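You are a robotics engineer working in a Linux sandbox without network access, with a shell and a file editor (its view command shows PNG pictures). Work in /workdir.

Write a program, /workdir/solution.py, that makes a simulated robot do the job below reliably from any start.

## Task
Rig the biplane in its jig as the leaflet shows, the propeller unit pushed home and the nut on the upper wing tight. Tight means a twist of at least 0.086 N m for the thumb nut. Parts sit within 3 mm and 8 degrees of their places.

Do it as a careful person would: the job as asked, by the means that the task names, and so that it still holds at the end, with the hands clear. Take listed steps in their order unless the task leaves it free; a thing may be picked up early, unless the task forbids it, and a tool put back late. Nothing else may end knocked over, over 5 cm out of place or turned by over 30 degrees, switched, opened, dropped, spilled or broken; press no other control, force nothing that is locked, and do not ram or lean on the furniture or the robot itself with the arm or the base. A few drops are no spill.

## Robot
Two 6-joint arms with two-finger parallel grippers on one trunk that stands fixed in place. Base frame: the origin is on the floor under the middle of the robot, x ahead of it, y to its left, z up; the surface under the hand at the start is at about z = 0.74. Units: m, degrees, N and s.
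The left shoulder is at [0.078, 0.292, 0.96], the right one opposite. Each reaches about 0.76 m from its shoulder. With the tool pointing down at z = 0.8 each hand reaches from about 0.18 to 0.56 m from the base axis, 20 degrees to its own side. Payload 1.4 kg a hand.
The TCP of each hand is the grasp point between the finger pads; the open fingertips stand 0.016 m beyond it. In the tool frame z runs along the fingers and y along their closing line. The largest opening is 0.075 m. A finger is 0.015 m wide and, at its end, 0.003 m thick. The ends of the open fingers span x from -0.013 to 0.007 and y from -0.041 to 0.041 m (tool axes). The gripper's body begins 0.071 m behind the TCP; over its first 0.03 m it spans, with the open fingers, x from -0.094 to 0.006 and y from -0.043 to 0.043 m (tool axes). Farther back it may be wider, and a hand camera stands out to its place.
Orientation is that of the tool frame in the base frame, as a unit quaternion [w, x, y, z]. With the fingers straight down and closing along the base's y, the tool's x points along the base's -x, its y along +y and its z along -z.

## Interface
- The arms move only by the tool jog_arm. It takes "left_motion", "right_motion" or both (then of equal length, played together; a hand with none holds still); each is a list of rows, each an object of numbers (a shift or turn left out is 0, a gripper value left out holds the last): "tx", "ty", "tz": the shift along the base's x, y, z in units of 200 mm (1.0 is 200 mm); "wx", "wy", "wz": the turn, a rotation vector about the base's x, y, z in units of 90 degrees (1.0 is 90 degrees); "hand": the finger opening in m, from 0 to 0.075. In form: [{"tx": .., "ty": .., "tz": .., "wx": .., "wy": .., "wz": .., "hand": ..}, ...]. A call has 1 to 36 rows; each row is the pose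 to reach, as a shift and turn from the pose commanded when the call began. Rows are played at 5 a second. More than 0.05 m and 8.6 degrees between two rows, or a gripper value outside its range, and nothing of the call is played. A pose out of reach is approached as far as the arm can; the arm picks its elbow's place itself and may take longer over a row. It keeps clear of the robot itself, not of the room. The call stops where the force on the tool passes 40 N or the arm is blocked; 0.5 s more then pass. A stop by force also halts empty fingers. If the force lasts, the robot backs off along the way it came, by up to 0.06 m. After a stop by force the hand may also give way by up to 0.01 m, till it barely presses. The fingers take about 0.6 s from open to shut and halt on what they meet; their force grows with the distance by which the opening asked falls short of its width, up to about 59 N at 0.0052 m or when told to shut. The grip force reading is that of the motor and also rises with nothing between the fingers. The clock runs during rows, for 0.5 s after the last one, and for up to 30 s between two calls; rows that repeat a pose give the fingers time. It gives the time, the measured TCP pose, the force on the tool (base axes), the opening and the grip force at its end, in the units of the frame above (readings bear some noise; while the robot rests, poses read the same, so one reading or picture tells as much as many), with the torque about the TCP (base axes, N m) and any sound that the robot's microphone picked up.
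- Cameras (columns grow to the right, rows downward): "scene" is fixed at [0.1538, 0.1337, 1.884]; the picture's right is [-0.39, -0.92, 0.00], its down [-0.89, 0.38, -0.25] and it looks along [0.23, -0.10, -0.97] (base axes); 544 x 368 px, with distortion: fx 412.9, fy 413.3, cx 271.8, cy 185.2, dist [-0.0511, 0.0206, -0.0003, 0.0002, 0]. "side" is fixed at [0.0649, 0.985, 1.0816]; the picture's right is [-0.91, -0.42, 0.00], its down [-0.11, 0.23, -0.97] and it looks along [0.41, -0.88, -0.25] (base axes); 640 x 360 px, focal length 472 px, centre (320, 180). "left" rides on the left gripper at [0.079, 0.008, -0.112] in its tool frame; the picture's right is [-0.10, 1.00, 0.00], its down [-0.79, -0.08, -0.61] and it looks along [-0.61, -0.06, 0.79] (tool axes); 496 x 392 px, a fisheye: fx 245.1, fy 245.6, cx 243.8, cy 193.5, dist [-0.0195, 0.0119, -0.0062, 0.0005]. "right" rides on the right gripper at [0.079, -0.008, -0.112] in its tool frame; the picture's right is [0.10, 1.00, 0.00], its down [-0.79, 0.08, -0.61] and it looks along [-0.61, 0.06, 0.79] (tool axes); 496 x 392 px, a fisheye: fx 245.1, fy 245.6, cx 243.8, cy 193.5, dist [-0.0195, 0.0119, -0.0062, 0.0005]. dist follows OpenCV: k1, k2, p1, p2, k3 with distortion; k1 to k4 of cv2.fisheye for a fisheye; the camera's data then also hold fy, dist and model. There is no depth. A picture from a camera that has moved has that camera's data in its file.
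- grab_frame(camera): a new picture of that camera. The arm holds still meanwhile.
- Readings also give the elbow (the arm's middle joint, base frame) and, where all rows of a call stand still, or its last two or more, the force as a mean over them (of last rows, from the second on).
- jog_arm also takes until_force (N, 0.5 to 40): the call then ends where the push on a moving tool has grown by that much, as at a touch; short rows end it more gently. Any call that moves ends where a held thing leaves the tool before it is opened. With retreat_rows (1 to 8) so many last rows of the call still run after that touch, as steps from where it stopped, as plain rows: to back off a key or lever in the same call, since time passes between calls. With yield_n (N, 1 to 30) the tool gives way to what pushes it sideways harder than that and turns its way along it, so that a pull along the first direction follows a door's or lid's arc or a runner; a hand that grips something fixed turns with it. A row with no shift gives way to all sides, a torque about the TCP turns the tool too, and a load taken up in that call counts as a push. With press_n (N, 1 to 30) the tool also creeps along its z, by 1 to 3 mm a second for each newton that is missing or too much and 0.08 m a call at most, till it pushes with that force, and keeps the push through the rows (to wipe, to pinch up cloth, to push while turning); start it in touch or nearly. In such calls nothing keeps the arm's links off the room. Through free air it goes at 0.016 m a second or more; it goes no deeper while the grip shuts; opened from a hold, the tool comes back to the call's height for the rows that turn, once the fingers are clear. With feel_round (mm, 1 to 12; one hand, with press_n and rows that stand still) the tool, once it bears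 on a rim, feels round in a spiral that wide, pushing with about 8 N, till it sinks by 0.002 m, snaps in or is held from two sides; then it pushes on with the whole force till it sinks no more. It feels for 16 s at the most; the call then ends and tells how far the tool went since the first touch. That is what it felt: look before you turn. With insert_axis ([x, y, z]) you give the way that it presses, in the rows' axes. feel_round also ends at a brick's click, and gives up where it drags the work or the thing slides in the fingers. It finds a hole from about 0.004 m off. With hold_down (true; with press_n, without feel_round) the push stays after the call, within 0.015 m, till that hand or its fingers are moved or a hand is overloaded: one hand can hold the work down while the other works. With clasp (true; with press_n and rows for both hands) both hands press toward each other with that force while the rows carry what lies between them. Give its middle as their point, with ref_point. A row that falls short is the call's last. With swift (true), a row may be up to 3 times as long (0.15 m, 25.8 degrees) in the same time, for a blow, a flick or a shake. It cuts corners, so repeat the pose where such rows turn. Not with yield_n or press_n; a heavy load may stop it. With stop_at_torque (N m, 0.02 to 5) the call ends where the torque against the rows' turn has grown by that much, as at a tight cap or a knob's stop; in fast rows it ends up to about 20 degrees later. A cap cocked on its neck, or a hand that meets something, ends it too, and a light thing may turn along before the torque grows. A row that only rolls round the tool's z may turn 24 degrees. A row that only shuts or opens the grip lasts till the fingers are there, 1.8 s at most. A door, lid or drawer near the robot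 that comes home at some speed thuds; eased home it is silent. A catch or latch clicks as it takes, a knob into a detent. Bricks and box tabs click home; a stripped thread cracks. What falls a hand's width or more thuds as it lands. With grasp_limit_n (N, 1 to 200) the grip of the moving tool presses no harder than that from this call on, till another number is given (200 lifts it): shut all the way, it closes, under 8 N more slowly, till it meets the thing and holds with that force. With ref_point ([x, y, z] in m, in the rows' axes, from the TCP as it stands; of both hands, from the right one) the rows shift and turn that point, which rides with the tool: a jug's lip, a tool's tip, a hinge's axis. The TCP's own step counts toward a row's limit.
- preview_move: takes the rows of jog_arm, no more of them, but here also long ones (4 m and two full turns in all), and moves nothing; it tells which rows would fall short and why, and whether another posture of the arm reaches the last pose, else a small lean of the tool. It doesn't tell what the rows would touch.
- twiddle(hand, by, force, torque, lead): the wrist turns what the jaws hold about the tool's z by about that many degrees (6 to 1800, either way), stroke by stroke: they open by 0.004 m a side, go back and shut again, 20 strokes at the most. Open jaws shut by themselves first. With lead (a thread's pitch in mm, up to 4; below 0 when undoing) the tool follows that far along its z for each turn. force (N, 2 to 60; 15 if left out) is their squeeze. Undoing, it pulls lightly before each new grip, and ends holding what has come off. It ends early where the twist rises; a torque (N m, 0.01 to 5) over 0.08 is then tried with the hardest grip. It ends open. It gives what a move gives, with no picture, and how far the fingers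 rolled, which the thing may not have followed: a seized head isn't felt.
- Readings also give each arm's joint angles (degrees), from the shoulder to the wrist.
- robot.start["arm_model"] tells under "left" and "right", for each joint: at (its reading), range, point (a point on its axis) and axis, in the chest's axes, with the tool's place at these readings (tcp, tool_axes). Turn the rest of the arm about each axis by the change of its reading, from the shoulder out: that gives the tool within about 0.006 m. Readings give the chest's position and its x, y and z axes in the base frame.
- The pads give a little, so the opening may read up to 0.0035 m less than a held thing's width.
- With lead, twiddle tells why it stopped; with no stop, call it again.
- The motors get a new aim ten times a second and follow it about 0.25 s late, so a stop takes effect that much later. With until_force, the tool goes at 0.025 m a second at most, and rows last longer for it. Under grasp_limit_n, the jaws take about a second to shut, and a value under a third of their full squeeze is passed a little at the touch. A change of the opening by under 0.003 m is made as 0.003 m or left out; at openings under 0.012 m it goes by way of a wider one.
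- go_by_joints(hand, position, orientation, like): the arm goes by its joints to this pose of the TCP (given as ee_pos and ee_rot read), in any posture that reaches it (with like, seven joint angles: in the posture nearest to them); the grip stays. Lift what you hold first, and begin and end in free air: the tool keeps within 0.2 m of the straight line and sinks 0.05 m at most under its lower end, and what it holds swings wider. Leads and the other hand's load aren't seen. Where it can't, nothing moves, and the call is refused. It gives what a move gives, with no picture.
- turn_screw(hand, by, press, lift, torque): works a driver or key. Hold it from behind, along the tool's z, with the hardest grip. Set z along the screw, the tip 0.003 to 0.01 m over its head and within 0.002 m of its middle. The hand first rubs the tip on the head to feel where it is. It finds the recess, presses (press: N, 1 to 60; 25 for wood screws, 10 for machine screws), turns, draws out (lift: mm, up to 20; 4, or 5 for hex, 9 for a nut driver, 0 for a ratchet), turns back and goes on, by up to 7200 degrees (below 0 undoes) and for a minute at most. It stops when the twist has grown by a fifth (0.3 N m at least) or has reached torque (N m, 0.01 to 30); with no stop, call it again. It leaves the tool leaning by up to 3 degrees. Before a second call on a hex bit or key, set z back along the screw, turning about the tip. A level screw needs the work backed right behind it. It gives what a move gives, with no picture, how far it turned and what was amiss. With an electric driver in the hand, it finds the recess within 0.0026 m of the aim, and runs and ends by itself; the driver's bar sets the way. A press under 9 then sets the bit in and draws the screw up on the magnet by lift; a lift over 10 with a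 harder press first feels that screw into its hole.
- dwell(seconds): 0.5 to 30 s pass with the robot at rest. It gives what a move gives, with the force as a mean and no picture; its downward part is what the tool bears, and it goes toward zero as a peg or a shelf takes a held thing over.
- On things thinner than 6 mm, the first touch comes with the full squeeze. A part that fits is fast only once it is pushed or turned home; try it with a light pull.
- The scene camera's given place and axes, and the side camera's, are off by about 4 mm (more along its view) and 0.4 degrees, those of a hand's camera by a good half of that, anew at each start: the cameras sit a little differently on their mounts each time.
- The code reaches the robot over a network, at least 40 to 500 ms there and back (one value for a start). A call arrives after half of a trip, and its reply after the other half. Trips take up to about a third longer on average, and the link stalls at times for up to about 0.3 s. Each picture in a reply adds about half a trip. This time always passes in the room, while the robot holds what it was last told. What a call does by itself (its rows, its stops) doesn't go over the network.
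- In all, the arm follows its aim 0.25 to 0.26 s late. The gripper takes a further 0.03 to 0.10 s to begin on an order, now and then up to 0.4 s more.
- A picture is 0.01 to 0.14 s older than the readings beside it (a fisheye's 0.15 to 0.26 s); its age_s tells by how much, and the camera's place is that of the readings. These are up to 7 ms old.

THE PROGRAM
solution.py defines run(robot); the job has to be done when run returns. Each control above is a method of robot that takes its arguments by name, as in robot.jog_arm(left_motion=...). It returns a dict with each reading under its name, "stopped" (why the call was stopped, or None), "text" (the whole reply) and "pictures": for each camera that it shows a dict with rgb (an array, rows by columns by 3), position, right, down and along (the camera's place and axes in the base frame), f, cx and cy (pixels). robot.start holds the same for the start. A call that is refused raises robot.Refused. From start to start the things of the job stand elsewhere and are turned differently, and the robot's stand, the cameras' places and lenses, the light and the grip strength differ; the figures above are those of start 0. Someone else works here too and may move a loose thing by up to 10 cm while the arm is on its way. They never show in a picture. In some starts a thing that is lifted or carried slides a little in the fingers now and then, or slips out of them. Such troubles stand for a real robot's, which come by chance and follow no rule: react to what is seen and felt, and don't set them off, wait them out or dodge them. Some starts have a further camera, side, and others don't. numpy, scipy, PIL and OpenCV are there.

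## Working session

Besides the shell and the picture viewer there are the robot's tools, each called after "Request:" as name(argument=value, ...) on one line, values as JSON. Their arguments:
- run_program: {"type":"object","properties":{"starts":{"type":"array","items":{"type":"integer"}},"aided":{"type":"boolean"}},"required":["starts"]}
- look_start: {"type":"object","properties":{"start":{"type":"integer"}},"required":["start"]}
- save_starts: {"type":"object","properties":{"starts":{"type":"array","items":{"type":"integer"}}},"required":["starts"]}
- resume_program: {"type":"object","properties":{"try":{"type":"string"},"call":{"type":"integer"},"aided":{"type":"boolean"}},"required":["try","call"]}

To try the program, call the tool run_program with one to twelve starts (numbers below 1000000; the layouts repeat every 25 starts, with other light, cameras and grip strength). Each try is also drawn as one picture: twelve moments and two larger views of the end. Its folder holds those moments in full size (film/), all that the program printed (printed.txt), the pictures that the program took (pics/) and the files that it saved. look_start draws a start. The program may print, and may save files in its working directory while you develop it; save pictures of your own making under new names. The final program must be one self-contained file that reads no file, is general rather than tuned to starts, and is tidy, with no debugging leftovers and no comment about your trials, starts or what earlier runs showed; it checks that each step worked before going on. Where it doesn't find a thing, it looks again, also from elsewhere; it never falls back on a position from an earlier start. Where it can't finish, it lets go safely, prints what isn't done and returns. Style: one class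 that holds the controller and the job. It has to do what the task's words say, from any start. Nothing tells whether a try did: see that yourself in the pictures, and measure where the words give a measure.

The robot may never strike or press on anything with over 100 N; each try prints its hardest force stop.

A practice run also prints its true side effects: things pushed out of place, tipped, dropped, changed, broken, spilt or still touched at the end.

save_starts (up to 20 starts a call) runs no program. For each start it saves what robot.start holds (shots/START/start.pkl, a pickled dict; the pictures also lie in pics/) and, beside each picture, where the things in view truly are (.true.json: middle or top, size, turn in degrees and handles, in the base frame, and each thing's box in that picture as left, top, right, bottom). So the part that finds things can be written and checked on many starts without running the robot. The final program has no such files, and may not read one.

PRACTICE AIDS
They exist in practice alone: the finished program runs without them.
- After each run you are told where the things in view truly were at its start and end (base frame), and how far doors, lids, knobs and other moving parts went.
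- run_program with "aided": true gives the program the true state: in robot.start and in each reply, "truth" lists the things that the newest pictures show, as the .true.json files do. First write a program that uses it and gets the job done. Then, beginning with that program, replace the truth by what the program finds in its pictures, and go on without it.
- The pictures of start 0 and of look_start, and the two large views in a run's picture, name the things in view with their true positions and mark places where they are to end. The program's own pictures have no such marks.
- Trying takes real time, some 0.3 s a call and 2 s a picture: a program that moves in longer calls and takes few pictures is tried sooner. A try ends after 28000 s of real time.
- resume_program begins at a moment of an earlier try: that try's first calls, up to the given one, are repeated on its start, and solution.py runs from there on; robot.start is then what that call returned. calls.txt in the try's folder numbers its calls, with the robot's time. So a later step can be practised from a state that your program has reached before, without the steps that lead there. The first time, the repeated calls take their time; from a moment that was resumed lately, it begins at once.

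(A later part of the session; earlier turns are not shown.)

Request:
run_program(starts=[803,810,819,814,807,822,812,824,811,815,816,823])

```text
start 803: the program ran to its end; ended at 1812 s after 949 calls; force stops 0; side effects: none; picture: runs/051_start803/film.png
truly, at the start (base frame, m): lower wing middle [0.395, 0.42, 0.76], turned -90.0 degrees; upper wing middle [0.477, 0.42, 0.757], turned -90.0 degrees; tailplane middle [0.557, 0.42, 0.756], turned -90.0 degrees; fuselage middle [0.47, 0.098, 0.78], turned -115.0 degrees; wing strut middle [0.537, -0.214, 0.775], turned -90.0 degrees; wing strut middle [0.537, -0.25, 0.775], turned -90.0 degrees; wing pylon middle [0.328, 0.091, 0.751], turned 172.0 degrees; tail fin middle [0.542, -0.286, 0.77], turned -90.0 degrees; propeller unit middle [0.411, -0.25, 0.771], turned -90.0 degrees; thumb nut middle [0.356, -0.015, 0.746], turned -54.0 degrees; mailing box lid flap middle [0.3, -0.431, 0.741], turned to 0.0 degrees (shut 90.0, open 0.0); mailing box lid middle [0.3, -0.523, 0.741], turned to 0.0 degrees (shut 90.0, open 0.0); mailing box left lid wing middle [0.191, -0.52, 0.741], turned to 0.0 degrees (shut 90.0, open 0.0); mailing box right lid wing middle [0.409, -0.52, 0.741], turned to 0.0 degrees (shut 90.0, open 0.0); mailing box back wall middle [0.3, -0.62, 0.741], turned to -0.0 degrees (shut 90.0, open 0.0); mailing box left back ear middle [0.181, -0.62, 0.741], turned to 0.0 degrees (shut 90.0, open 0.0)
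truly, at the end (base frame, m): lower wing middle [0.465, 0.116, 0.79], turned -90.0 degrees; upper wing middle [0.462, 0.116, 0.841], turned -90.0 degrees; tailplane middle [0.581, 0.115, 0.814], turned -90.0 degrees; fuselage middle [0.504, 0.115, 0.802], turned -90.0 degrees; wing strut middle [0.464, 0.211, 0.815], turned -90.0 degrees; wing strut middle [0.463, 0.02, 0.815], turned -90.0 degrees; wing pylon middle [0.462, 0.116, 0.828], turned -91.0 degrees; tail fin middle [0.586, 0.115, 0.829], turned -91.0 degrees; propeller unit middle [0.396, 0.117, 0.8], turned -92.0 degrees; thumb nut middle [0.452, 0.116, 0.849], turned -128.0 degrees; mailing box lid flap middle [0.3, -0.431, 0.741], turned to 0.0 degrees (shut 90.0, open 0.0); mailing box left lid wing middle [0.191, -0.52, 0.741], turned to 0.0 degrees (shut 90.0, open 0.0); mailing box lid middle [0.3, -0.523, 0.741], turned to 0.0 degrees (shut 90.0, open 0.0); mailing box left back ear middle [0.181, -0.62, 0.741], turned to 0.0 degrees (shut 90.0, open 0.0); mailing box right lid wing middle [0.409, -0.52, 0.741], turned to 0.0 degrees (shut 90.0, open 0.0); mailing box back wall middle [0.3, -0.62, 0.741], turned to -0.0 degrees (shut 90.0, open 0.0)
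truly, parts that move: mailing box lid flap turns from 90 (shut) to 0 (open) degrees: 0 at the start, 0 to 0 on the way, 0 at the end; mailing box lid turns from 90 (shut) to 0 (open) degrees: 0 at the start, 0 to 0 on the way, 0 at the end; mailing box left lid wing turns from 90 (shut) to 0 (open) degrees: 0 at the start, 0 to 0 on the way, 0 at the end; mailing box right lid wing turns from 90 (shut) to 0 (open) degrees: 0 at the start, 0 to 0 on the way, 0 at the end; mailing box back wall turns from 90 (shut) to 0 (open) degrees: -0 at the start, -0 to -0 on the way, -0 at the end; mailing box left back ear turns from 90 (shut) to 0 (open) degrees: 0 at the start, 0 to 0 on the way, 0 at the end; mailing box right back ear turns from 90 (shut) to 0 (open) degrees: 0 at the start, 0 to 0 on the way, 0 at the end; pendant lamp rocker turns from -7 (shut) to 7 (open) degrees: 7 at the start, 7 to 7 on the way, 7 at the end

start 810: the program ran to its end; ended at 1836 s after 961 calls; force stops 0; side effects: none; picture: runs/051_start810/film.png
truly, at the start (base frame, m): lower wing middle [0.345, 0.37, 0.76], turned -90.0 degrees; upper wing middle [0.427, 0.37, 0.757], turned -90.0 degrees; tailplane middle [0.507, 0.37, 0.756], turned -90.0 degrees; fuselage middle [0.479, 0.073, 0.782], turned 178.0 degrees; wing strut middle [0.487, -0.264, 0.775], turned -90.0 degrees; wing strut middle [0.487, -0.3, 0.775], turned -90.0 degrees; wing pylon middle [0.627, -0.197, 0.751], turned 10.0 degrees; tail fin middle [0.492, -0.336, 0.77], turned -90.0 degrees; propeller unit middle [0.361, -0.3, 0.771], turned -90.0 degrees; thumb nut middle [0.55, -0.092, 0.746], turned -99.0 degrees; biplane leaflet middle [0.669, 0.07, 0.885], turned -93.0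 degrees; mailing box lid flap middle [0.25, -0.481, 0.741], turned to 0.0 degrees (shut 90.0, open 0.0)
truly, at the end (base frame, m): lower wing middle [0.415, 0.065, 0.79], turned -90.0 degrees; upper wing middle [0.412, 0.065, 0.841], turned -90.0 degrees; tailplane middle [0.531, 0.064, 0.814], turned -91.0 degrees; fuselage middle [0.454, 0.065, 0.802], turned -91.0 degrees; wing strut middle [0.414, 0.161, 0.815], turned -91.0 degrees; wing strut middle [0.413, -0.031, 0.815], turned -90.0 degrees; wing pylon middle [0.412, 0.065, 0.828], turned 89.0 degrees; tail fin middle [0.536, 0.064, 0.829], turned -92.0 degrees; propeller unit middle [0.347, 0.066, 0.8], turned -91.0 degrees; thumb nut middle [0.402, 0.066, 0.849], turned -156.0 degrees; mailing box lid flap middle [0.25, -0.481, 0.741], turned to 0.0 degrees (shut 90.0, open 0.0); mailing box left lid wing middle [0.141, -0.571, 0.741], turned to 0.0 degrees (shut 90.0, open 0.0); mailing box lid middle [0.25, -0.573, 0.741], turned to 0.0 degrees (shut 90.0, open 0.0); mailing box right lid wing middle [0.359, -0.571, 0.741], turned to 0.0 degrees (shut 90.0, open 0.0); mailing box left back ear middle [0.131, -0.671, 0.741], turned to 0.0 degrees (shut 90.0, open 0.0); mailing box back wall middle [0.25, -0.67, 0.741], turned to -0.0 degrees (shut 90.0, open 0.0)
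truly, parts that move: mailing box lid flap turns from 90 (shut) to 0 (open) degrees: 0 at the start, 0 to 0 on the way, 0 at the end; mailing box left lid wing turns from 90 (shut) to 0 (open) degrees: 0 at the start, 0 to 0 on the way, 0 at the end; mailing box lid turns from 90 (shut) to 0 (open) degrees: 0 at the start, 0 to 0 on the way, 0 at the end; mailing box right lid wing turns from 90 (shut) to 0 (open) degrees: 0 at the start, 0 to 0 on the way, 0 at the end; mailing box back wall turns from 90 (shut) to 0 (open) degrees: -0 at the start, -0 to -0 on the way, -0 at the end; mailing box right back ear turns from 90 (shut) to 0 (open) degrees: 0 at the start, 0 to 0 on the way, 0 at the end; mailing box left back ear turns from 90 (shut) to 0 (open) degrees: 0 at the start, 0 to 0 on the way, 0 at the end; pendant lamp rocker turns from -7 (shut) to 7 (open) degrees: 7 at the start, 7 to 7 on the way, 7 at the end

start 819: the program ran to its end; ended at 2382 s after 1117 calls; force stops 0; side effects: none; picture: runs/051_start819/film.png
truly, at the start (base frame, m): lower wing middle [0.345, 0.37, 0.76], turned -90.0 degrees; upper wing middle [0.427, 0.37, 0.757], turned -90.0 degrees; tailplane middle [0.507, 0.37, 0.756], turned -90.0 degrees; fuselage middle [0.343, 0.005, 0.773], turned 21.0 degrees; wing strut middle [0.487, -0.264, 0.775], turned -90.0 degrees; wing strut middle [0.487, -0.3, 0.775], turned -90.0 degrees; wing pylon middle [0.555, -0.081, 0.751], turned -73.0 degrees; tail fin middle [0.492, -0.336, 0.77], turned -90.0 degrees; propeller unit middle [0.409, -0.299, 0.756], turned -85.0 degrees; thumb nut middle [0.558, -0.189, 0.746], turned 56.0 degrees; mailing box lid flap middle [0.25, -0.481, 0.741], turned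 to 0.0 degrees (shut 90.0, open 0.0); mailing box lid middle [0.25, -0.573, 0.741], turned to 0.0 degrees (shut 90.0, open 0.0); mailing box right lid wing middle [0.359, -0.571, 0.741], turned to 0.0 degrees (shut 90.0, open 0.0); mailing box left lid wing middle [0.141, -0.571, 0.741], turned to 0.0 degrees (shut 90.0, open 0.0); mailing box back wall middle [0.25, -0.67, 0.741], turned to -0.0 degrees (shut 90.0, open 0.0); mailing box right back ear middle [0.369, -0.671, 0.741], turned to 0.0 degrees (shut 90.0, open 0.0)
truly, at the end (base frame, m): lower wing middle [0.415, 0.065, 0.79], turned -90.0 degrees; upper wing middle [0.412, 0.066, 0.841], turned -90.0 degrees; tailplane middle [0.531, 0.065, 0.814], turned -90.0 degrees; fuselage middle [0.454, 0.065, 0.802], turned -90.0 degrees; wing strut middle [0.414, 0.161, 0.815], turned -90.0 degrees; wing strut middle [0.414, -0.031, 0.815], turned -90.0 degrees; wing pylon middle [0.412, 0.066, 0.828], turned -92.0 degrees; tail fin middle [0.536, 0.065, 0.829], turned -90.0 degrees; propeller unit middle [0.347, 0.066, 0.8], turned -90.0 degrees; thumb nut middle [0.403, 0.066, 0.849], turned -67.0 degrees; mailing box lid flap middle [0.25, -0.481, 0.741], turned to 0.0 degrees (shut 90.0, open 0.0); mailing box left lid wing middle [0.141, -0.571, 0.741], turned to 0.0 degrees (shut 90.0, open 0.0); mailing box lid middle [0.25, -0.573, 0.741], turned to 0.0 degrees (shut 90.0, open 0.0); mailing box right lid wing middle [0.359, -0.571, 0.741], turned to 0.0 degrees (shut 90.0, open 0.0); mailing box left back ear middle [0.131, -0.671, 0.741], turned to 0.0 degrees (shut 90.0, open 0.0); mailing box back wall middle [0.25, -0.67, 0.741], turned to -0.0 degrees (shut 90.0, open 0.0)
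truly, parts that move: mailing box lid flap turns from 90 (shut) to 0 (open) degrees: 0 at the start, 0 to 0 on the way, 0 at the end; mailing box lid turns from 90 (shut) to 0 (open) degrees: 0 at the start, 0 to 0 on the way, 0 at the end; mailing box right lid wing turns from 90 (shut) to 0 (open) degrees: 0 at the start, 0 to 0 on the way, 0 at the end; mailing box left lid wing turns from 90 (shut) to 0 (open) degrees: 0 at the start, 0 to 0 on the way, 0 at the end; mailing box back wall turns from 90 (shut) to 0 (open) degrees: -0 at the start, -0 to -0 on the way, -0 at the end; mailing box right back ear turns from 90 (shut) to 0 (open) degrees: 0 at the start, 0 to 0 on the way, 0 at the end; mailing box left back ear turns from 90 (shut) to 0 (open) degrees: 0 at the start, 0 to 0 on the way, 0 at the end; pendant lamp rocker turns from -7 (shut) to 7 (open) degrees: 7 at the start, 7 to 7 on the way, 7 at the end

start 814: the program ran to its end; ended at 2065 s after 1019 calls; force stops 0; side effects: none; picture: runs/051_start814/film.png
truly, at the start (base frame, m): lower wing middle [0.395, 0.27, 0.76], turned -90.0 degrees; upper wing middle [0.477, 0.27, 0.757], turned -90.0 degrees; tailplane middle [0.557, 0.27, 0.756], turned -90.0 degrees; fuselage middle [0.455, -0.122, 0.778], turned 98.0 degrees; wing strut middle [0.537, -0.364, 0.775], turned -90.0 degrees; wing strut middle [0.537, -0.4, 0.775], turned -90.0 degrees; wing pylon middle [0.721, -0.305, 0.751], turned -159.0 degrees; tail fin middle [0.542, -0.436, 0.77], turned -90.0 degrees; propeller unit middle [0.411, -0.4, 0.771], turned -90.0 degrees; thumb nut middle [0.445, -0.484, 0.749], turned 174.0 degrees; mailing box lid flap middle [0.3, -0.581, 0.741], turned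 to 0.0 degrees (shut 90.0, open 0.0); mailing box left lid wing middle [0.191, -0.67, 0.741], turned to 0.0 degrees (shut 90.0, open 0.0); mailing box lid middle [0.3, -0.673, 0.741], turned to 0.0 degrees (shut 90.0, open 0.0); mailing box right lid wing middle [0.409, -0.67, 0.741], turned to 0.0 degrees (shut 90.0, open 0.0); mailing box left back ear middle [0.181, -0.77, 0.741], turned to 0.0 degrees (shut 90.0, open 0.0); mailing box back wall middle [0.3, -0.77, 0.741], turned to -0.0 degrees (shut 90.0, open 0.0)
truly, at the end (base frame, m): lower wing middle [0.465, -0.034, 0.79], turned -90.0 degrees; upper wing middle [0.461, -0.034, 0.841], turned -90.0 degrees; tailplane middle [0.58, -0.035, 0.814], turned -91.0 degrees; fuselage middle [0.503, -0.035, 0.802], turned -90.0 degrees; wing strut middle [0.463, 0.061, 0.815], turned -90.0 degrees; wing strut middle [0.463, -0.13, 0.815], turned -90.0 degrees; wing pylon middle [0.461, -0.034, 0.828], turned -91.0 degrees; tail fin middle [0.585, -0.035, 0.829], turned -91.0 degrees; propeller unit middle [0.396, -0.034, 0.8], turned -91.0 degrees; thumb nut middle [0.451, -0.034, 0.849], turned 150.0 degrees; mailing box lid flap middle [0.3, -0.581, 0.741], turned to 0.0 degrees (shut 90.0, open 0.0); mailing box left lid wing middle [0.191, -0.67, 0.741], turned to 0.0 degrees (shut 90.0, open 0.0); mailing box lid middle [0.3, -0.673, 0.741], turned to 0.0 degrees (shut 90.0, open 0.0)
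truly, parts that move: mailing box lid flap turns from 90 (shut) to 0 (open) degrees: 0 at the start, 0 to 0 on the way, 0 at the end; mailing box left lid wing turns from 90 (shut) to 0 (open) degrees: 0 at the start, 0 to 0 on the way, 0 at the end; mailing box lid turns from 90 (shut) to 0 (open) degrees: 0 at the start, 0 to 0 on the way, 0 at the end; mailing box right lid wing turns from 90 (shut) to 0 (open) degrees: 0 at the start, 0 to 0 on the way, 0 at the end; mailing box left back ear turns from 90 (shut) to 0 (open) degrees: 0 at the start, 0 to 0 on the way, 0 at the end; mailing box back wall turns from 90 (shut) to 0 (open) degrees: -0 at the start, -0 to -0 on the way, -0 at the end; mailing box right back ear turns from 90 (shut) to 0 (open) degrees: 0 at the start, 0 to 0 on the way, 0 at the end; ceiling lamp rocker turns from -7 (shut) to 7 (open) degrees: 7 at the start, 7 to 7 on the way, 7 at the end

start 807: the program ran to its end; ended at 2718 s after 1134 calls; force stops 0; side effects: none; picture: runs/051_start807/film.png
truly, at the start (base frame, m): lower wing middle [0.345, 0.22, 0.76], turned -90.0 degrees; upper wing middle [0.427, 0.22, 0.757], turned -90.0 degrees; tailplane middle [0.507, 0.22, 0.756], turned -90.0 degrees; fuselage middle [0.476, -0.15, 0.789], turned 65.0 degrees; wing strut middle [0.487, -0.414, 0.775], turned -90.0 degrees; wing strut middle [0.487, -0.45, 0.775], turned -90.0 degrees; wing pylon middle [0.286, -0.194, 0.751], turned 170.0 degrees; tail fin middle [0.492, -0.486, 0.77], turned -90.0 degrees; propeller unit middle [0.356, -0.449, 0.771], turned -90.0 degrees; thumb nut middle [0.32, -0.317, 0.749], turned -86.0 degrees; biplane leaflet middle [0.672, -0.065, 0.885], turned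 -90.0 degrees
truly, at the end (base frame, m): lower wing middle [0.415, -0.085, 0.79], turned -90.0 degrees; upper wing middle [0.412, -0.084, 0.841], turned -90.0 degrees; tailplane middle [0.531, -0.085, 0.814], turned -90.0 degrees; fuselage middle [0.454, -0.085, 0.802], turned -90.0 degrees; wing strut middle [0.414, 0.011, 0.815], turned -90.0 degrees; wing strut middle [0.413, -0.181, 0.815], turned -90.0 degrees; wing pylon middle [0.412, -0.084, 0.828], turned -92.0 degrees; tail fin middle [0.536, -0.085, 0.829], turned -90.0 degrees; propeller unit middle [0.347, -0.084, 0.8], turned -90.0 degrees; thumb nut middle [0.403, -0.084, 0.849], turned -85.0 degrees; mailing box lid flap middle [0.25, -0.631, 0.741], turned to 0.0 degrees (shut 90.0, open 0.0); mailing box left lid wing middle [0.141, -0.721, 0.741], turned to 0.0 degrees (shut 90.0, open 0.0); mailing box lid middle [0.25, -0.723, 0.741], turned to 0.0 degrees (shut 90.0, open 0.0)
truly, parts that move: mailing box lid flap turns from 90 (shut) to 0 (open) degrees: 0 at the start, 0 to 0 on the way, 0 at the end; mailing box left lid wing turns from 90 (shut) to 0 (open) degrees: 0 at the start, 0 to 0 on the way, 0 at the end; mailing box lid turns from 90 (shut) to 0 (open) degrees: 0 at the start, 0 to 0 on the way, 0 at the end; pendant lamp rocker turns from -7 (shut) to 7 (open) degrees: 7 at the start, 7 to 7 on the way, 7 at the end; ceiling lamp rocker turns from -7 (shut) to 7 (open) degrees: 7 at the start, 7 to 7 on the way, 7 at the end; mailing box right lid wing turns from 90 (shut) to 0 (open) degrees: 0 at the start, 0 to 0 on the way, 0 at the end; mailing box right back ear turns from 90 (shut) to 0 (open) degrees: 0 at the start, 0 to 0 on the way, 0 at the end; mailing box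 back wall turns from 90 (shut) to 0 (open) degrees: -0 at the start, -0 to -0 on the way, -0 at the end

start 822: the program ran to its end; ended at 1861 s after 877 calls; force stops 0; side effects: none; picture: runs/051_start822/film.png
truly, at the start (base frame, m): lower wing middle [0.395, 0.27, 0.76], turned -90.0 degrees; upper wing middle [0.477, 0.27, 0.757], turned -90.0 degrees; tailplane middle [0.557, 0.27, 0.756], turned -90.0 degrees; fuselage middle [0.597, -0.167, 0.775], turned -180.0 degrees; wing strut middle [0.537, -0.364, 0.775], turned -90.0 degrees; wing strut middle [0.537, -0.4, 0.775], turned -90.0 degrees; wing pylon middle [0.345, -0.263, 0.751], turned -144.0 degrees; tail fin middle [0.542, -0.436, 0.77], turned -90.0 degrees; propeller unit middle [0.411, -0.4, 0.771], turned -90.0 degrees; thumb nut middle [0.749, -0.376, 0.746], turned -15.0 degrees
truly, at the end (base frame, m): lower wing middle [0.465, -0.035, 0.79], turned -90.0 degrees; upper wing middle [0.462, -0.035, 0.841], turned -90.0 degrees; tailplane middle [0.581, -0.035, 0.814], turned -91.0 degrees; fuselage middle [0.504, -0.035, 0.802], turned -90.0 degrees; wing strut middle [0.464, 0.061, 0.815], turned -90.0 degrees; wing strut middle [0.464, -0.131, 0.815], turned -90.0 degrees; wing pylon middle [0.462, -0.035, 0.828], turned -91.0 degrees; tail fin middle [0.586, -0.035, 0.829], turned -90.0 degrees; propeller unit middle [0.397, -0.034, 0.8], turned -90.0 degrees; thumb nut middle [0.453, -0.034, 0.849], turned -105.0 degrees; mailing box lid flap middle [0.3, -0.581, 0.741], turned to 0.0 degrees (shut 90.0, open 0.0); mailing box left lid wing middle [0.191, -0.671, 0.741], turned to 0.0 degrees (shut 90.0, open 0.0); mailing box lid middle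 [0.3, -0.673, 0.741], turned to 0.0 degrees (shut 90.0, open 0.0)
truly, parts that move: mailing box lid flap turns from 90 (shut) to 0 (open) degrees: 0 at the start, 0 to 0 on the way, 0 at the end; mailing box left lid wing turns from 90 (shut) to 0 (open) degrees: 0 at the start, 0 to 0 on the way, 0 at the end; mailing box lid turns from 90 (shut) to 0 (open) degrees: 0 at the start, 0 to 0 on the way, 0 at the end; mailing box right lid wing turns from 90 (shut) to 0 (open) degrees: 0 at the start, 0 to 0 on the way, 0 at the end; mailing box right back ear turns from 90 (shut) to 0 (open) degrees: 0 at the start, 0 to 0 on the way, 0 at the end; mailing box back wall turns from 90 (shut) to 0 (open) degrees: -0 at the start, -0 to -0 on the way, -0 at the end; ceiling lamp rocker turns from -7 (shut) to 7 (open) degrees: 7 at the start, 7 to 7 on the way, 7 at the end; pendant lamp rocker turns from -7 (shut) to 7 (open) degrees: 7 at the start, 7 to 7 on the way, 7 at the end

start 812: the program ran to its end; ended at 1958 s after 883 calls; force stops 0; side effects: none; picture: runs/051_start812/film.png
truly, at the start (base frame, m): lower wing middle [0.395, 0.27, 0.76], turned -90.0 degrees; upper wing middle [0.477, 0.27, 0.757], turned -90.0 degrees; tailplane middle [0.557, 0.27, 0.756], turned -90.0 degrees; fuselage middle [0.489, -0.032, 0.798], turned 143.0 degrees; wing strut middle [0.537, -0.364, 0.775], turned -90.0 degrees; wing strut middle [0.537, -0.4, 0.775], turned -90.0 degrees; wing pylon middle [0.658, -0.287, 0.751], turned 58.0 degrees; tail fin middle [0.542, -0.436, 0.77], turned -90.0 degrees; propeller unit middle [0.411, -0.4, 0.771], turned -90.0 degrees; thumb nut middle [0.356, -0.164, 0.746], turned -123.0 degrees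; mailing box lid flap middle [0.3, -0.581, 0.741], turned to 0.0 degrees (shut 90.0, open 0.0); mailing box left lid wing middle [0.191, -0.671, 0.741], turned to 0.0 degrees (shut 90.0, open 0.0); mailing box lid middle [0.3, -0.673, 0.741], turned to 0.0 degrees (shut 90.0, open 0.0); mailing box right lid wing middle [0.409, -0.671, 0.741], turned to 0.0 degrees (shut 90.0, open 0.0); mailing box left back ear middle [0.181, -0.771, 0.741], turned to 0.0 degrees (shut 90.0, open 0.0); mailing box back wall middle [0.3, -0.77, 0.741], turned to -0.0 degrees (shut 90.0, open 0.0)
truly, at the end (base frame, m): lower wing middle [0.465, -0.035, 0.79], turned -90.0 degrees; upper wing middle [0.461, -0.034, 0.841], turned -91.0 degrees; tailplane middle [0.58, -0.036, 0.814], turned -90.0 degrees; fuselage middle [0.503, -0.035, 0.802], turned -91.0 degrees; wing strut middle [0.464, 0.061, 0.815], turned -90.0 degrees; wing strut middle [0.463, -0.131, 0.815], turned -90.0 degrees; wing pylon middle [0.461, -0.035, 0.828], turned 89.0 degrees; tail fin middle [0.585, -0.036, 0.829], turned -91.0 degrees; propeller unit middle [0.396, -0.034, 0.8], turned -91.0 degrees; thumb nut middle [0.452, -0.034, 0.849], turned 117.0 degrees; mailing box lid flap middle [0.3, -0.581, 0.741], turned to 0.0 degrees (shut 90.0, open 0.0); mailing box left lid wing middle [0.191, -0.671, 0.741], turned to 0.0 degrees (shut 90.0, open 0.0); mailing box lid middle [0.3, -0.673, 0.741], turned to 0.0 degrees (shut 90.0, open 0.0)
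truly, parts that move: mailing box lid flap turns from 90 (shut) to 0 (open) degrees: 0 at the start, 0 to 0 on the way, 0 at the end; mailing box left lid wing turns from 90 (shut) to 0 (open) degrees: 0 at the start, 0 to 0 on the way, 0 at the end; mailing box lid turns from 90 (shut) to 0 (open) degrees: 0 at the start, 0 to 0 on the way, 0 at the end; mailing box right lid wing turns from 90 (shut) to 0 (open) degrees: 0 at the start, 0 to 0 on the way, 0 at the end; mailing box left back ear turns from 90 (shut) to 0 (open) degrees: 0 at the start, 0 to 0 on the way, 0 at the end; mailing box back wall turns from 90 (shut) to 0 (open) degrees: -0 at the start, -0 to -0 on the way, -0 at the end; mailing box right back ear turns from 90 (shut) to 0 (open) degrees: 0 at the start, 0 to 0 on the way, 0 at the end; pendant lamp rocker turns from -7 (shut) to 7 (open) degrees: 7 at the start, 7 to 7 on the way, 7 at the end

start 824: the program ran to its end; ended at 2092 s after 933 calls; force stops 0; side effects: none; picture: runs/051_start824/film.png
truly, at the start (base frame, m): lower wing middle [0.395, 0.42, 0.76], turned -90.0 degrees; upper wing middle [0.477, 0.42, 0.757], turned -90.0 degrees; tailplane middle [0.557, 0.42, 0.756], turned -90.0 degrees; fuselage middle [0.396, 0.064, 0.773], turned -153.0 degrees; wing strut middle [0.537, -0.214, 0.775], turned -90.0 degrees; wing strut middle [0.537, -0.25, 0.775], turned -90.0 degrees; wing pylon middle [0.48, -0.11, 0.756], turned 105.0 degrees; tail fin middle [0.542, -0.286, 0.77], turned -90.0 degrees; propeller unit middle [0.473, -0.253, 0.756], turned -71.0 degrees; thumb nut middle [0.649, -0.16, 0.746], turned -149.0 degrees; mailing box lid flap middle [0.3, -0.431, 0.741], turned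 to 0.0 degrees (shut 90.0, open 0.0); mailing box lid middle [0.3, -0.523, 0.741], turned to 0.0 degrees (shut 90.0, open 0.0); mailing box left lid wing middle [0.191, -0.521, 0.741], turned to 0.0 degrees (shut 90.0, open 0.0); mailing box right lid wing middle [0.409, -0.521, 0.741], turned to 0.0 degrees (shut 90.0, open 0.0); mailing box back wall middle [0.3, -0.62, 0.741], turned to -0.0 degrees (shut 90.0, open 0.0); mailing box left back ear middle [0.181, -0.621, 0.741], turned to 0.0 degrees (shut 90.0, open 0.0)
truly, at the end (base frame, m): lower wing middle [0.465, 0.115, 0.79], turned -90.0 degrees; upper wing middle [0.461, 0.116, 0.841], turned -91.0 degrees; tailplane middle [0.581, 0.115, 0.814], turned -89.0 degrees; fuselage middle [0.504, 0.115, 0.802], turned -91.0 degrees; wing strut middle [0.464, 0.211, 0.815], turned -91.0 degrees; wing strut middle [0.463, 0.019, 0.815], turned -90.0 degrees; wing pylon middle [0.462, 0.116, 0.828], turned 88.0 degrees; tail fin middle [0.586, 0.114, 0.829], turned -90.0 degrees; propeller unit middle [0.397, 0.117, 0.8], turned -91.0 degrees; thumb nut middle [0.453, 0.116, 0.849], turned 121.0 degrees; mailing box lid flap middle [0.3, -0.431, 0.741], turned to 0.0 degrees (shut 90.0, open 0.0); mailing box left lid wing middle [0.191, -0.521, 0.741], turned to 0.0 degrees (shut 90.0, open 0.0); mailing box lid middle [0.3, -0.523, 0.741], turned to 0.0 degrees (shut 90.0, open 0.0); mailing box left back ear middle [0.181, -0.621, 0.741], turned to 0.0 degrees (shut 90.0, open 0.0); mailing box right lid wing middle [0.409, -0.521, 0.741], turned to 0.0 degrees (shut 90.0, open 0.0); mailing box back wall middle [0.3, -0.62, 0.741], turned to -0.0 degrees (shut 90.0, open 0.0)
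truly, parts that move: mailing box lid flap turns from 90 (shut) to 0 (open) degrees: 0 at the start, 0 to 0 on the way, 0 at the end; mailing box lid turns from 90 (shut) to 0 (open) degrees: 0 at the start, 0 to 0 on the way, 0 at the end; mailing box left lid wing turns from 90 (shut) to 0 (open) degrees: 0 at the start, 0 to 0 on the way, 0 at the end; mailing box right lid wing turns from 90 (shut) to 0 (open) degrees: 0 at the start, 0 to 0 on the way, 0 at the end; mailing box back wall turns from 90 (shut) to 0 (open) degrees: -0 at the start, -0 to -0 on the way, -0 at the end; mailing box left back ear turns from 90 (shut) to 0 (open) degrees: 0 at the start, 0 to 0 on the way, 0 at the end; mailing box right back ear turns from 90 (shut) to 0 (open) degrees: 0 at the start, 0 to 0 on the way, 0 at the end; pendant lamp rocker turns from -7 (shut) to 7 (open) degrees: 7 at the start, 7 to 7 on the way, 7 at the end

start 811: the program ran to its end; ended at 1684 s after 807 calls; force stops 0; side effects: none; picture: runs/051_start811/film.png
truly, at the start (base frame, m): lower wing middle [0.345, 0.32, 0.76], turned -90.0 degrees; upper wing middle [0.427, 0.32, 0.757], turned -90.0 degrees; tailplane middle [0.507, 0.32, 0.756], turned -90.0 degrees; fuselage middle [0.398, -0.074, 0.778], turned -97.0 degrees; wing strut middle [0.487, -0.314, 0.775], turned -90.0 degrees; wing strut middle [0.487, -0.35, 0.775], turned -90.0 degrees; wing pylon middle [0.669, -0.249, 0.751], turned 47.0 degrees; tail fin middle [0.492, -0.386, 0.77], turned -90.0 degrees; propeller unit middle [0.355, -0.345, 0.771], turned -90.0 degrees; thumb nut middle [0.486, -0.269, 0.749], turned 7.0 degrees; mailing box lid flap middle [0.25, -0.531, 0.741], turned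 to 0.0 degrees (shut 90.0, open 0.0); mailing box lid middle [0.25, -0.623, 0.741], turned to 0.0 degrees (shut 90.0, open 0.0); mailing box left lid wing middle [0.141, -0.62, 0.741], turned to 0.0 degrees (shut 90.0, open 0.0); mailing box right lid wing middle [0.359, -0.62, 0.741], turned to 0.0 degrees (shut 90.0, open 0.0); mailing box back wall middle [0.25, -0.72, 0.741], turned to -0.0 degrees (shut 90.0, open 0.0); mailing box left back ear middle [0.131, -0.721, 0.741], turned to 0.0 degrees (shut 90.0, open 0.0)
truly, at the end (base frame, m): lower wing middle [0.415, 0.015, 0.79], turned -90.0 degrees; upper wing middle [0.41, 0.01, 0.844], turned -89.0 degrees; tailplane middle [0.531, 0.017, 0.819], turned -87.0 degrees; fuselage middle [0.453, 0.017, 0.806], turned -88.0 degrees; wing strut middle [0.414, 0.111, 0.815], turned -90.0 degrees; wing strut middle [0.414, -0.083, 0.815], turned -90.0 degrees; wing pylon middle [0.411, 0.011, 0.831], turned 92.0 degrees; tail fin middle [0.535, 0.014, 0.833], turned -88.0 degrees; propeller unit middle [0.344, 0.014, 0.802], turned -88.0 degrees; thumb nut middle [0.401, 0.008, 0.856], turned 155.0 degrees; mailing box lid flap middle [0.25, -0.531, 0.741], turned to 0.0 degrees (shut 90.0, open 0.0); mailing box left lid wing middle [0.141, -0.62, 0.741], turned to 0.0 degrees (shut 90.0, open 0.0); mailing box lid middle [0.25, -0.623, 0.741], turned to 0.0 degrees (shut 90.0, open 0.0); mailing box right lid wing middle [0.359, -0.62, 0.741], turned to 0.0 degrees (shut 90.0, open 0.0)
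truly, parts that move: mailing box lid flap turns from 90 (shut) to 0 (open) degrees: 0 at the start, 0 to 0 on the way, 0 at the end; mailing box lid turns from 90 (shut) to 0 (open) degrees: 0 at the start, 0 to 0 on the way, 0 at the end; mailing box left lid wing turns from 90 (shut) to 0 (open) degrees: 0 at the start, 0 to 0 on the way, 0 at the end; mailing box right lid wing turns from 90 (shut) to 0 (open) degrees: 0 at the start, 0 to 0 on the way, 0 at the end; mailing box back wall turns from 90 (shut) to 0 (open) degrees: -0 at the start, -0 to -0 on the way, -0 at the end; mailing box left back ear turns from 90 (shut) to 0 (open) degrees: 0 at the start, 0 to 0 on the way, 0 at the end; pendant lamp rocker turns from -7 (shut) to 7 (open) degrees: 7 at the start, 7 to 7 on the way, 7 at the end; mailing box right back ear turns from 90 (shut) to 0 (open) degrees: 0 at the start, 0 to 0 on the way, 0 at the end
Not done: nut not tight, the nut is out of reach

start 815: the program ran to its end; ended at 1723 s after 886 calls; force stops 0; side effects: none; picture: runs/051_start815/film.png
truly, at the start (base frame, m): lower wing middle [0.395, 0.37, 0.76], turned -90.0 degrees; upper wing middle [0.477, 0.37, 0.757], turned -90.0 degrees; tailplane middle [0.557, 0.37, 0.756], turned -90.0 degrees; fuselage middle [0.573, 0.053, 0.782], turned -7.0 degrees; wing strut middle [0.537, -0.264, 0.775], turned -90.0 degrees; wing strut middle [0.537, -0.3, 0.775], turned -90.0 degrees; wing pylon middle [0.344, -0.095, 0.751], turned 180.0 degrees; tail fin middle [0.542, -0.336, 0.77], turned -90.0 degrees; propeller unit middle [0.451, -0.299, 0.761], turned -97.0 degrees; thumb nut middle [0.352, -0.308, 0.746], turned 131.0 degrees; biplane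 leaflet middle [0.706, 0.05, 0.885], turned -91.0 degrees; mailing box lid flap middle [0.3, -0.481, 0.741], turned to 0.0 degrees (shut 90.0, open 0.0)
truly, at the end (base frame, m): lower wing middle [0.465, 0.065, 0.79], turned -90.0 degrees; upper wing middle [0.461, 0.066, 0.841], turned -90.0 degrees; tailplane middle [0.58, 0.065, 0.814], turned -92.0 degrees; fuselage middle [0.503, 0.065, 0.802], turned -91.0 degrees; wing strut middle [0.464, 0.161, 0.815], turned -90.0 degrees; wing strut middle [0.462, -0.031, 0.815], turned -90.0 degrees; wing pylon middle [0.461, 0.065, 0.828], turned -91.0 degrees; tail fin middle [0.585, 0.065, 0.829], turned -91.0 degrees; propeller unit middle [0.396, 0.067, 0.8], turned -92.0 degrees; thumb nut middle [0.452, 0.066, 0.849], turned 84.0 degrees; mailing box lid flap middle [0.3, -0.481, 0.741], turned to 0.0 degrees (shut 90.0, open 0.0); mailing box left lid wing middle [0.191, -0.571, 0.741], turned to 0.0 degrees (shut 90.0, open 0.0); mailing box lid middle [0.3, -0.573, 0.741], turned to 0.0 degrees (shut 90.0, open 0.0); mailing box right lid wing middle [0.409, -0.571, 0.741], turned to 0.0 degrees (shut 90.0, open 0.0); mailing box left back ear middle [0.181, -0.671, 0.741], turned to 0.0 degrees (shut 90.0, open 0.0); mailing box back wall middle [0.3, -0.67, 0.741], turned to -0.0 degrees (shut 90.0, open 0.0)
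truly, parts that move: mailing box lid flap turns from 90 (shut) to 0 (open) degrees: 0 at the start, 0 to 0 on the way, 0 at the end; mailing box left lid wing turns from 90 (shut) to 0 (open) degrees: 0 at the start, 0 to 0 on the way, 0 at the end; mailing box lid turns from 90 (shut) to 0 (open) degrees: 0 at the start, 0 to 0 on the way, 0 at the end; mailing box right lid wing turns from 90 (shut) to 0 (open) degrees: 0 at the start, 0 to 0 on the way, 0 at the end; mailing box back wall turns from 90 (shut) to 0 (open) degrees: -0 at the start, -0 to -0 on the way, -0 at the end; mailing box left back ear turns from 90 (shut) to 0 (open) degrees: 0 at the start, 0 to 0 on the way, 0 at the end; mailing box right back ear turns from 90 (shut) to 0 (open) degrees: 0 at the start, 0 to 0 on the way, 0 at the end; pendant lamp rocker turns from -7 (shut) to 7 (open) degrees: 7 at the start, 7 to 7 on the way, 7 at the end

start 816: the program ran to its end; ended at 4441 s after 1565 calls; force stops 0; side effects: none; picture: runs/051_start816/film.png
truly, at the start (base frame, m): lower wing middle [0.445, 0.27, 0.76], turned -90.0 degrees; upper wing middle [0.527, 0.27, 0.757], turned -90.0 degrees; tailplane middle [0.607, 0.27, 0.756], turned -90.0 degrees; fuselage middle [0.543, -0.25, 0.797], turned -90.0 degrees; wing strut middle [0.587, -0.364, 0.775], turned -90.0 degrees; wing strut middle [0.587, -0.4, 0.775], turned -90.0 degrees; wing pylon middle [0.41, -0.142, 0.751], turned -38.0 degrees; tail fin middle [0.592, -0.436, 0.77], turned -90.0 degrees; propeller unit middle [0.461, -0.4, 0.771], turned -90.0 degrees; thumb nut middle [0.4, -0.434, 0.746], turned -160.0 degrees; mailing box lid flap middle [0.35, -0.581, 0.741], turned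 to 0.0 degrees (shut 90.0, open 0.0); mailing box left lid wing middle [0.241, -0.671, 0.741], turned to 0.0 degrees (shut 90.0, open 0.0); mailing box lid middle [0.35, -0.673, 0.741], turned to 0.0 degrees (shut 90.0, open 0.0); mailing box right lid wing middle [0.459, -0.671, 0.741], turned to 0.0 degrees (shut 90.0, open 0.0); mailing box left back ear middle [0.231, -0.771, 0.741], turned to 0.0 degrees (shut 90.0, open 0.0); mailing box back wall middle [0.35, -0.77, 0.741], turned to -0.0 degrees (shut 90.0, open 0.0)
truly, at the end (base frame, m): lower wing middle [0.515, -0.035, 0.79], turned -90.0 degrees; upper wing middle [0.512, -0.035, 0.841], turned -90.0 degrees; tailplane middle [0.631, -0.036, 0.814], turned -92.0 degrees; fuselage middle [0.554, -0.035, 0.802], turned -91.0 degrees; wing strut middle [0.514, 0.061, 0.815], turned -90.0 degrees; wing strut middle [0.513, -0.131, 0.815], turned -90.0 degrees; wing pylon middle [0.512, -0.034, 0.828], turned 88.0 degrees; tail fin middle [0.636, -0.036, 0.829], turned -91.0 degrees; propeller unit middle [0.459, -0.036, 0.76], turned -77.0 degrees; thumb nut middle [0.503, -0.034, 0.849], turned -74.0 degrees; mailing box lid flap middle [0.35, -0.581, 0.741], turned to 0.0 degrees (shut 90.0, open 0.0); mailing box left lid wing middle [0.241, -0.671, 0.741], turned to 0.0 degrees (shut 90.0, open 0.0); mailing box lid middle [0.35, -0.673, 0.741], turned to 0.0 degrees (shut 90.0, open 0.0)
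truly, parts that move: mailing box lid flap turns from 90 (shut) to 0 (open) degrees: 0 at the start, 0 to 0 on the way, 0 at the end; mailing box left lid wing turns from 90 (shut) to 0 (open) degrees: 0 at the start, 0 to 0 on the way, 0 at the end; mailing box lid turns from 90 (shut) to 0 (open) degrees: 0 at the start, 0 to 0 on the way, 0 at the end; mailing box right lid wing turns from 90 (shut) to 0 (open) degrees: 0 at the start, 0 to 0 on the way, 0 at the end; mailing box left back ear turns from 90 (shut) to 0 (open) degrees: 0 at the start, 0 to 0 on the way, 0 at the end; mailing box back wall turns from 90 (shut) to 0 (open) degrees: -0 at the start, -0 to -0 on the way, -0 at the end; pendant lamp rocker turns from -7 (shut) to 7 (open) degrees: 7 at the start, 7 to 7 on the way, 7 at the end; ceiling lamp rocker turns from -7 (shut) to 7 (open) degrees: 7 at the start, 7 to 7 on the way, 7 at the end
Not done: propeller not fitted, the propeller wasn't found

start 823: the program ran to its end; ended at 1879 s after 940 calls; force stops 0; side effects: none; picture: runs/051_start823/film.png
truly, at the start (base frame, m): lower wing middle [0.396, 0.221, 0.76], turned -91.0 degrees; upper wing middle [0.486, 0.22, 0.757], turned -89.0 degrees; tailplane middle [0.557, 0.22, 0.756], turned -90.0 degrees; fuselage middle [0.418, -0.122, 0.795], turned -25.0 degrees; wing strut middle [0.537, -0.414, 0.775], turned -90.0 degrees; wing strut middle [0.537, -0.45, 0.775], turned -90.0 degrees; wing pylon middle [0.441, -0.32, 0.756], turned 10.0 degrees; tail fin middle [0.542, -0.486, 0.77], turned -90.0 degrees; propeller unit middle [0.411, -0.45, 0.771], turned -90.0 degrees; thumb nut middle [0.477, -0.328, 0.751], turned 80.0 degrees; biplane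 leaflet middle [0.69, -0.175, 0.885], turned -93.0 degrees
truly, at the end (base frame, m): lower wing middle [0.465, -0.085, 0.79], turned -90.0 degrees; upper wing middle [0.462, -0.085, 0.841], turned -90.0 degrees; tailplane middle [0.582, -0.085, 0.814], turned -91.0 degrees; fuselage middle [0.504, -0.085, 0.802], turned -90.0 degrees; wing strut middle [0.464, 0.011, 0.815], turned -90.0 degrees; wing strut middle [0.464, -0.181, 0.815], turned -90.0 degrees; wing pylon middle [0.462, -0.084, 0.828], turned 90.0 degrees; tail fin middle [0.586, -0.085, 0.829], turned -90.0 degrees; propeller unit middle [0.397, -0.085, 0.8], turned -90.0 degrees; thumb nut middle [0.453, -0.084, 0.849], turned -22.0 degrees; mailing box lid flap middle [0.3, -0.631, 0.741], turned to 0.0 degrees (shut 90.0, open 0.0); mailing box left lid wing middle [0.191, -0.721, 0.741], turned to 0.0 degrees (shut 90.0, open 0.0)
truly, parts that move: mailing box lid flap turns from 90 (shut) to 0 (open) degrees: 0 at the start, 0 to 0 on the way, 0 at the end; mailing box left lid wing turns from 90 (shut) to 0 (open) degrees: 0 at the start, 0 to 0 on the way, 0 at the end; mailing box right lid wing turns from 90 (shut) to 0 (open) degrees: 0 at the start, 0 to 0 on the way, 0 at the end; mailing box lid turns from 90 (shut) to 0 (open) degrees: 0 at the start, 0 to 0 on the way, 0 at the end; mailing box right back ear turns from 90 (shut) to 0 (open) degrees: 0 at the start, 0 to 0 on the way, 0 at the end; ceiling lamp rocker turns from -7 (shut) to 7 (open) degrees: 7 at the start, 7 to 7 on the way, 7 at the end; pendant lamp rocker turns from -7 (shut) to 7 (open) degrees: 7 at the start, 7 to 7 on the way, 7 at the end; mailing box back wall turns from 90 (shut) to 0 (open) degrees: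 -0 at the start, -0 to -0 on the way, -0 at the end
```

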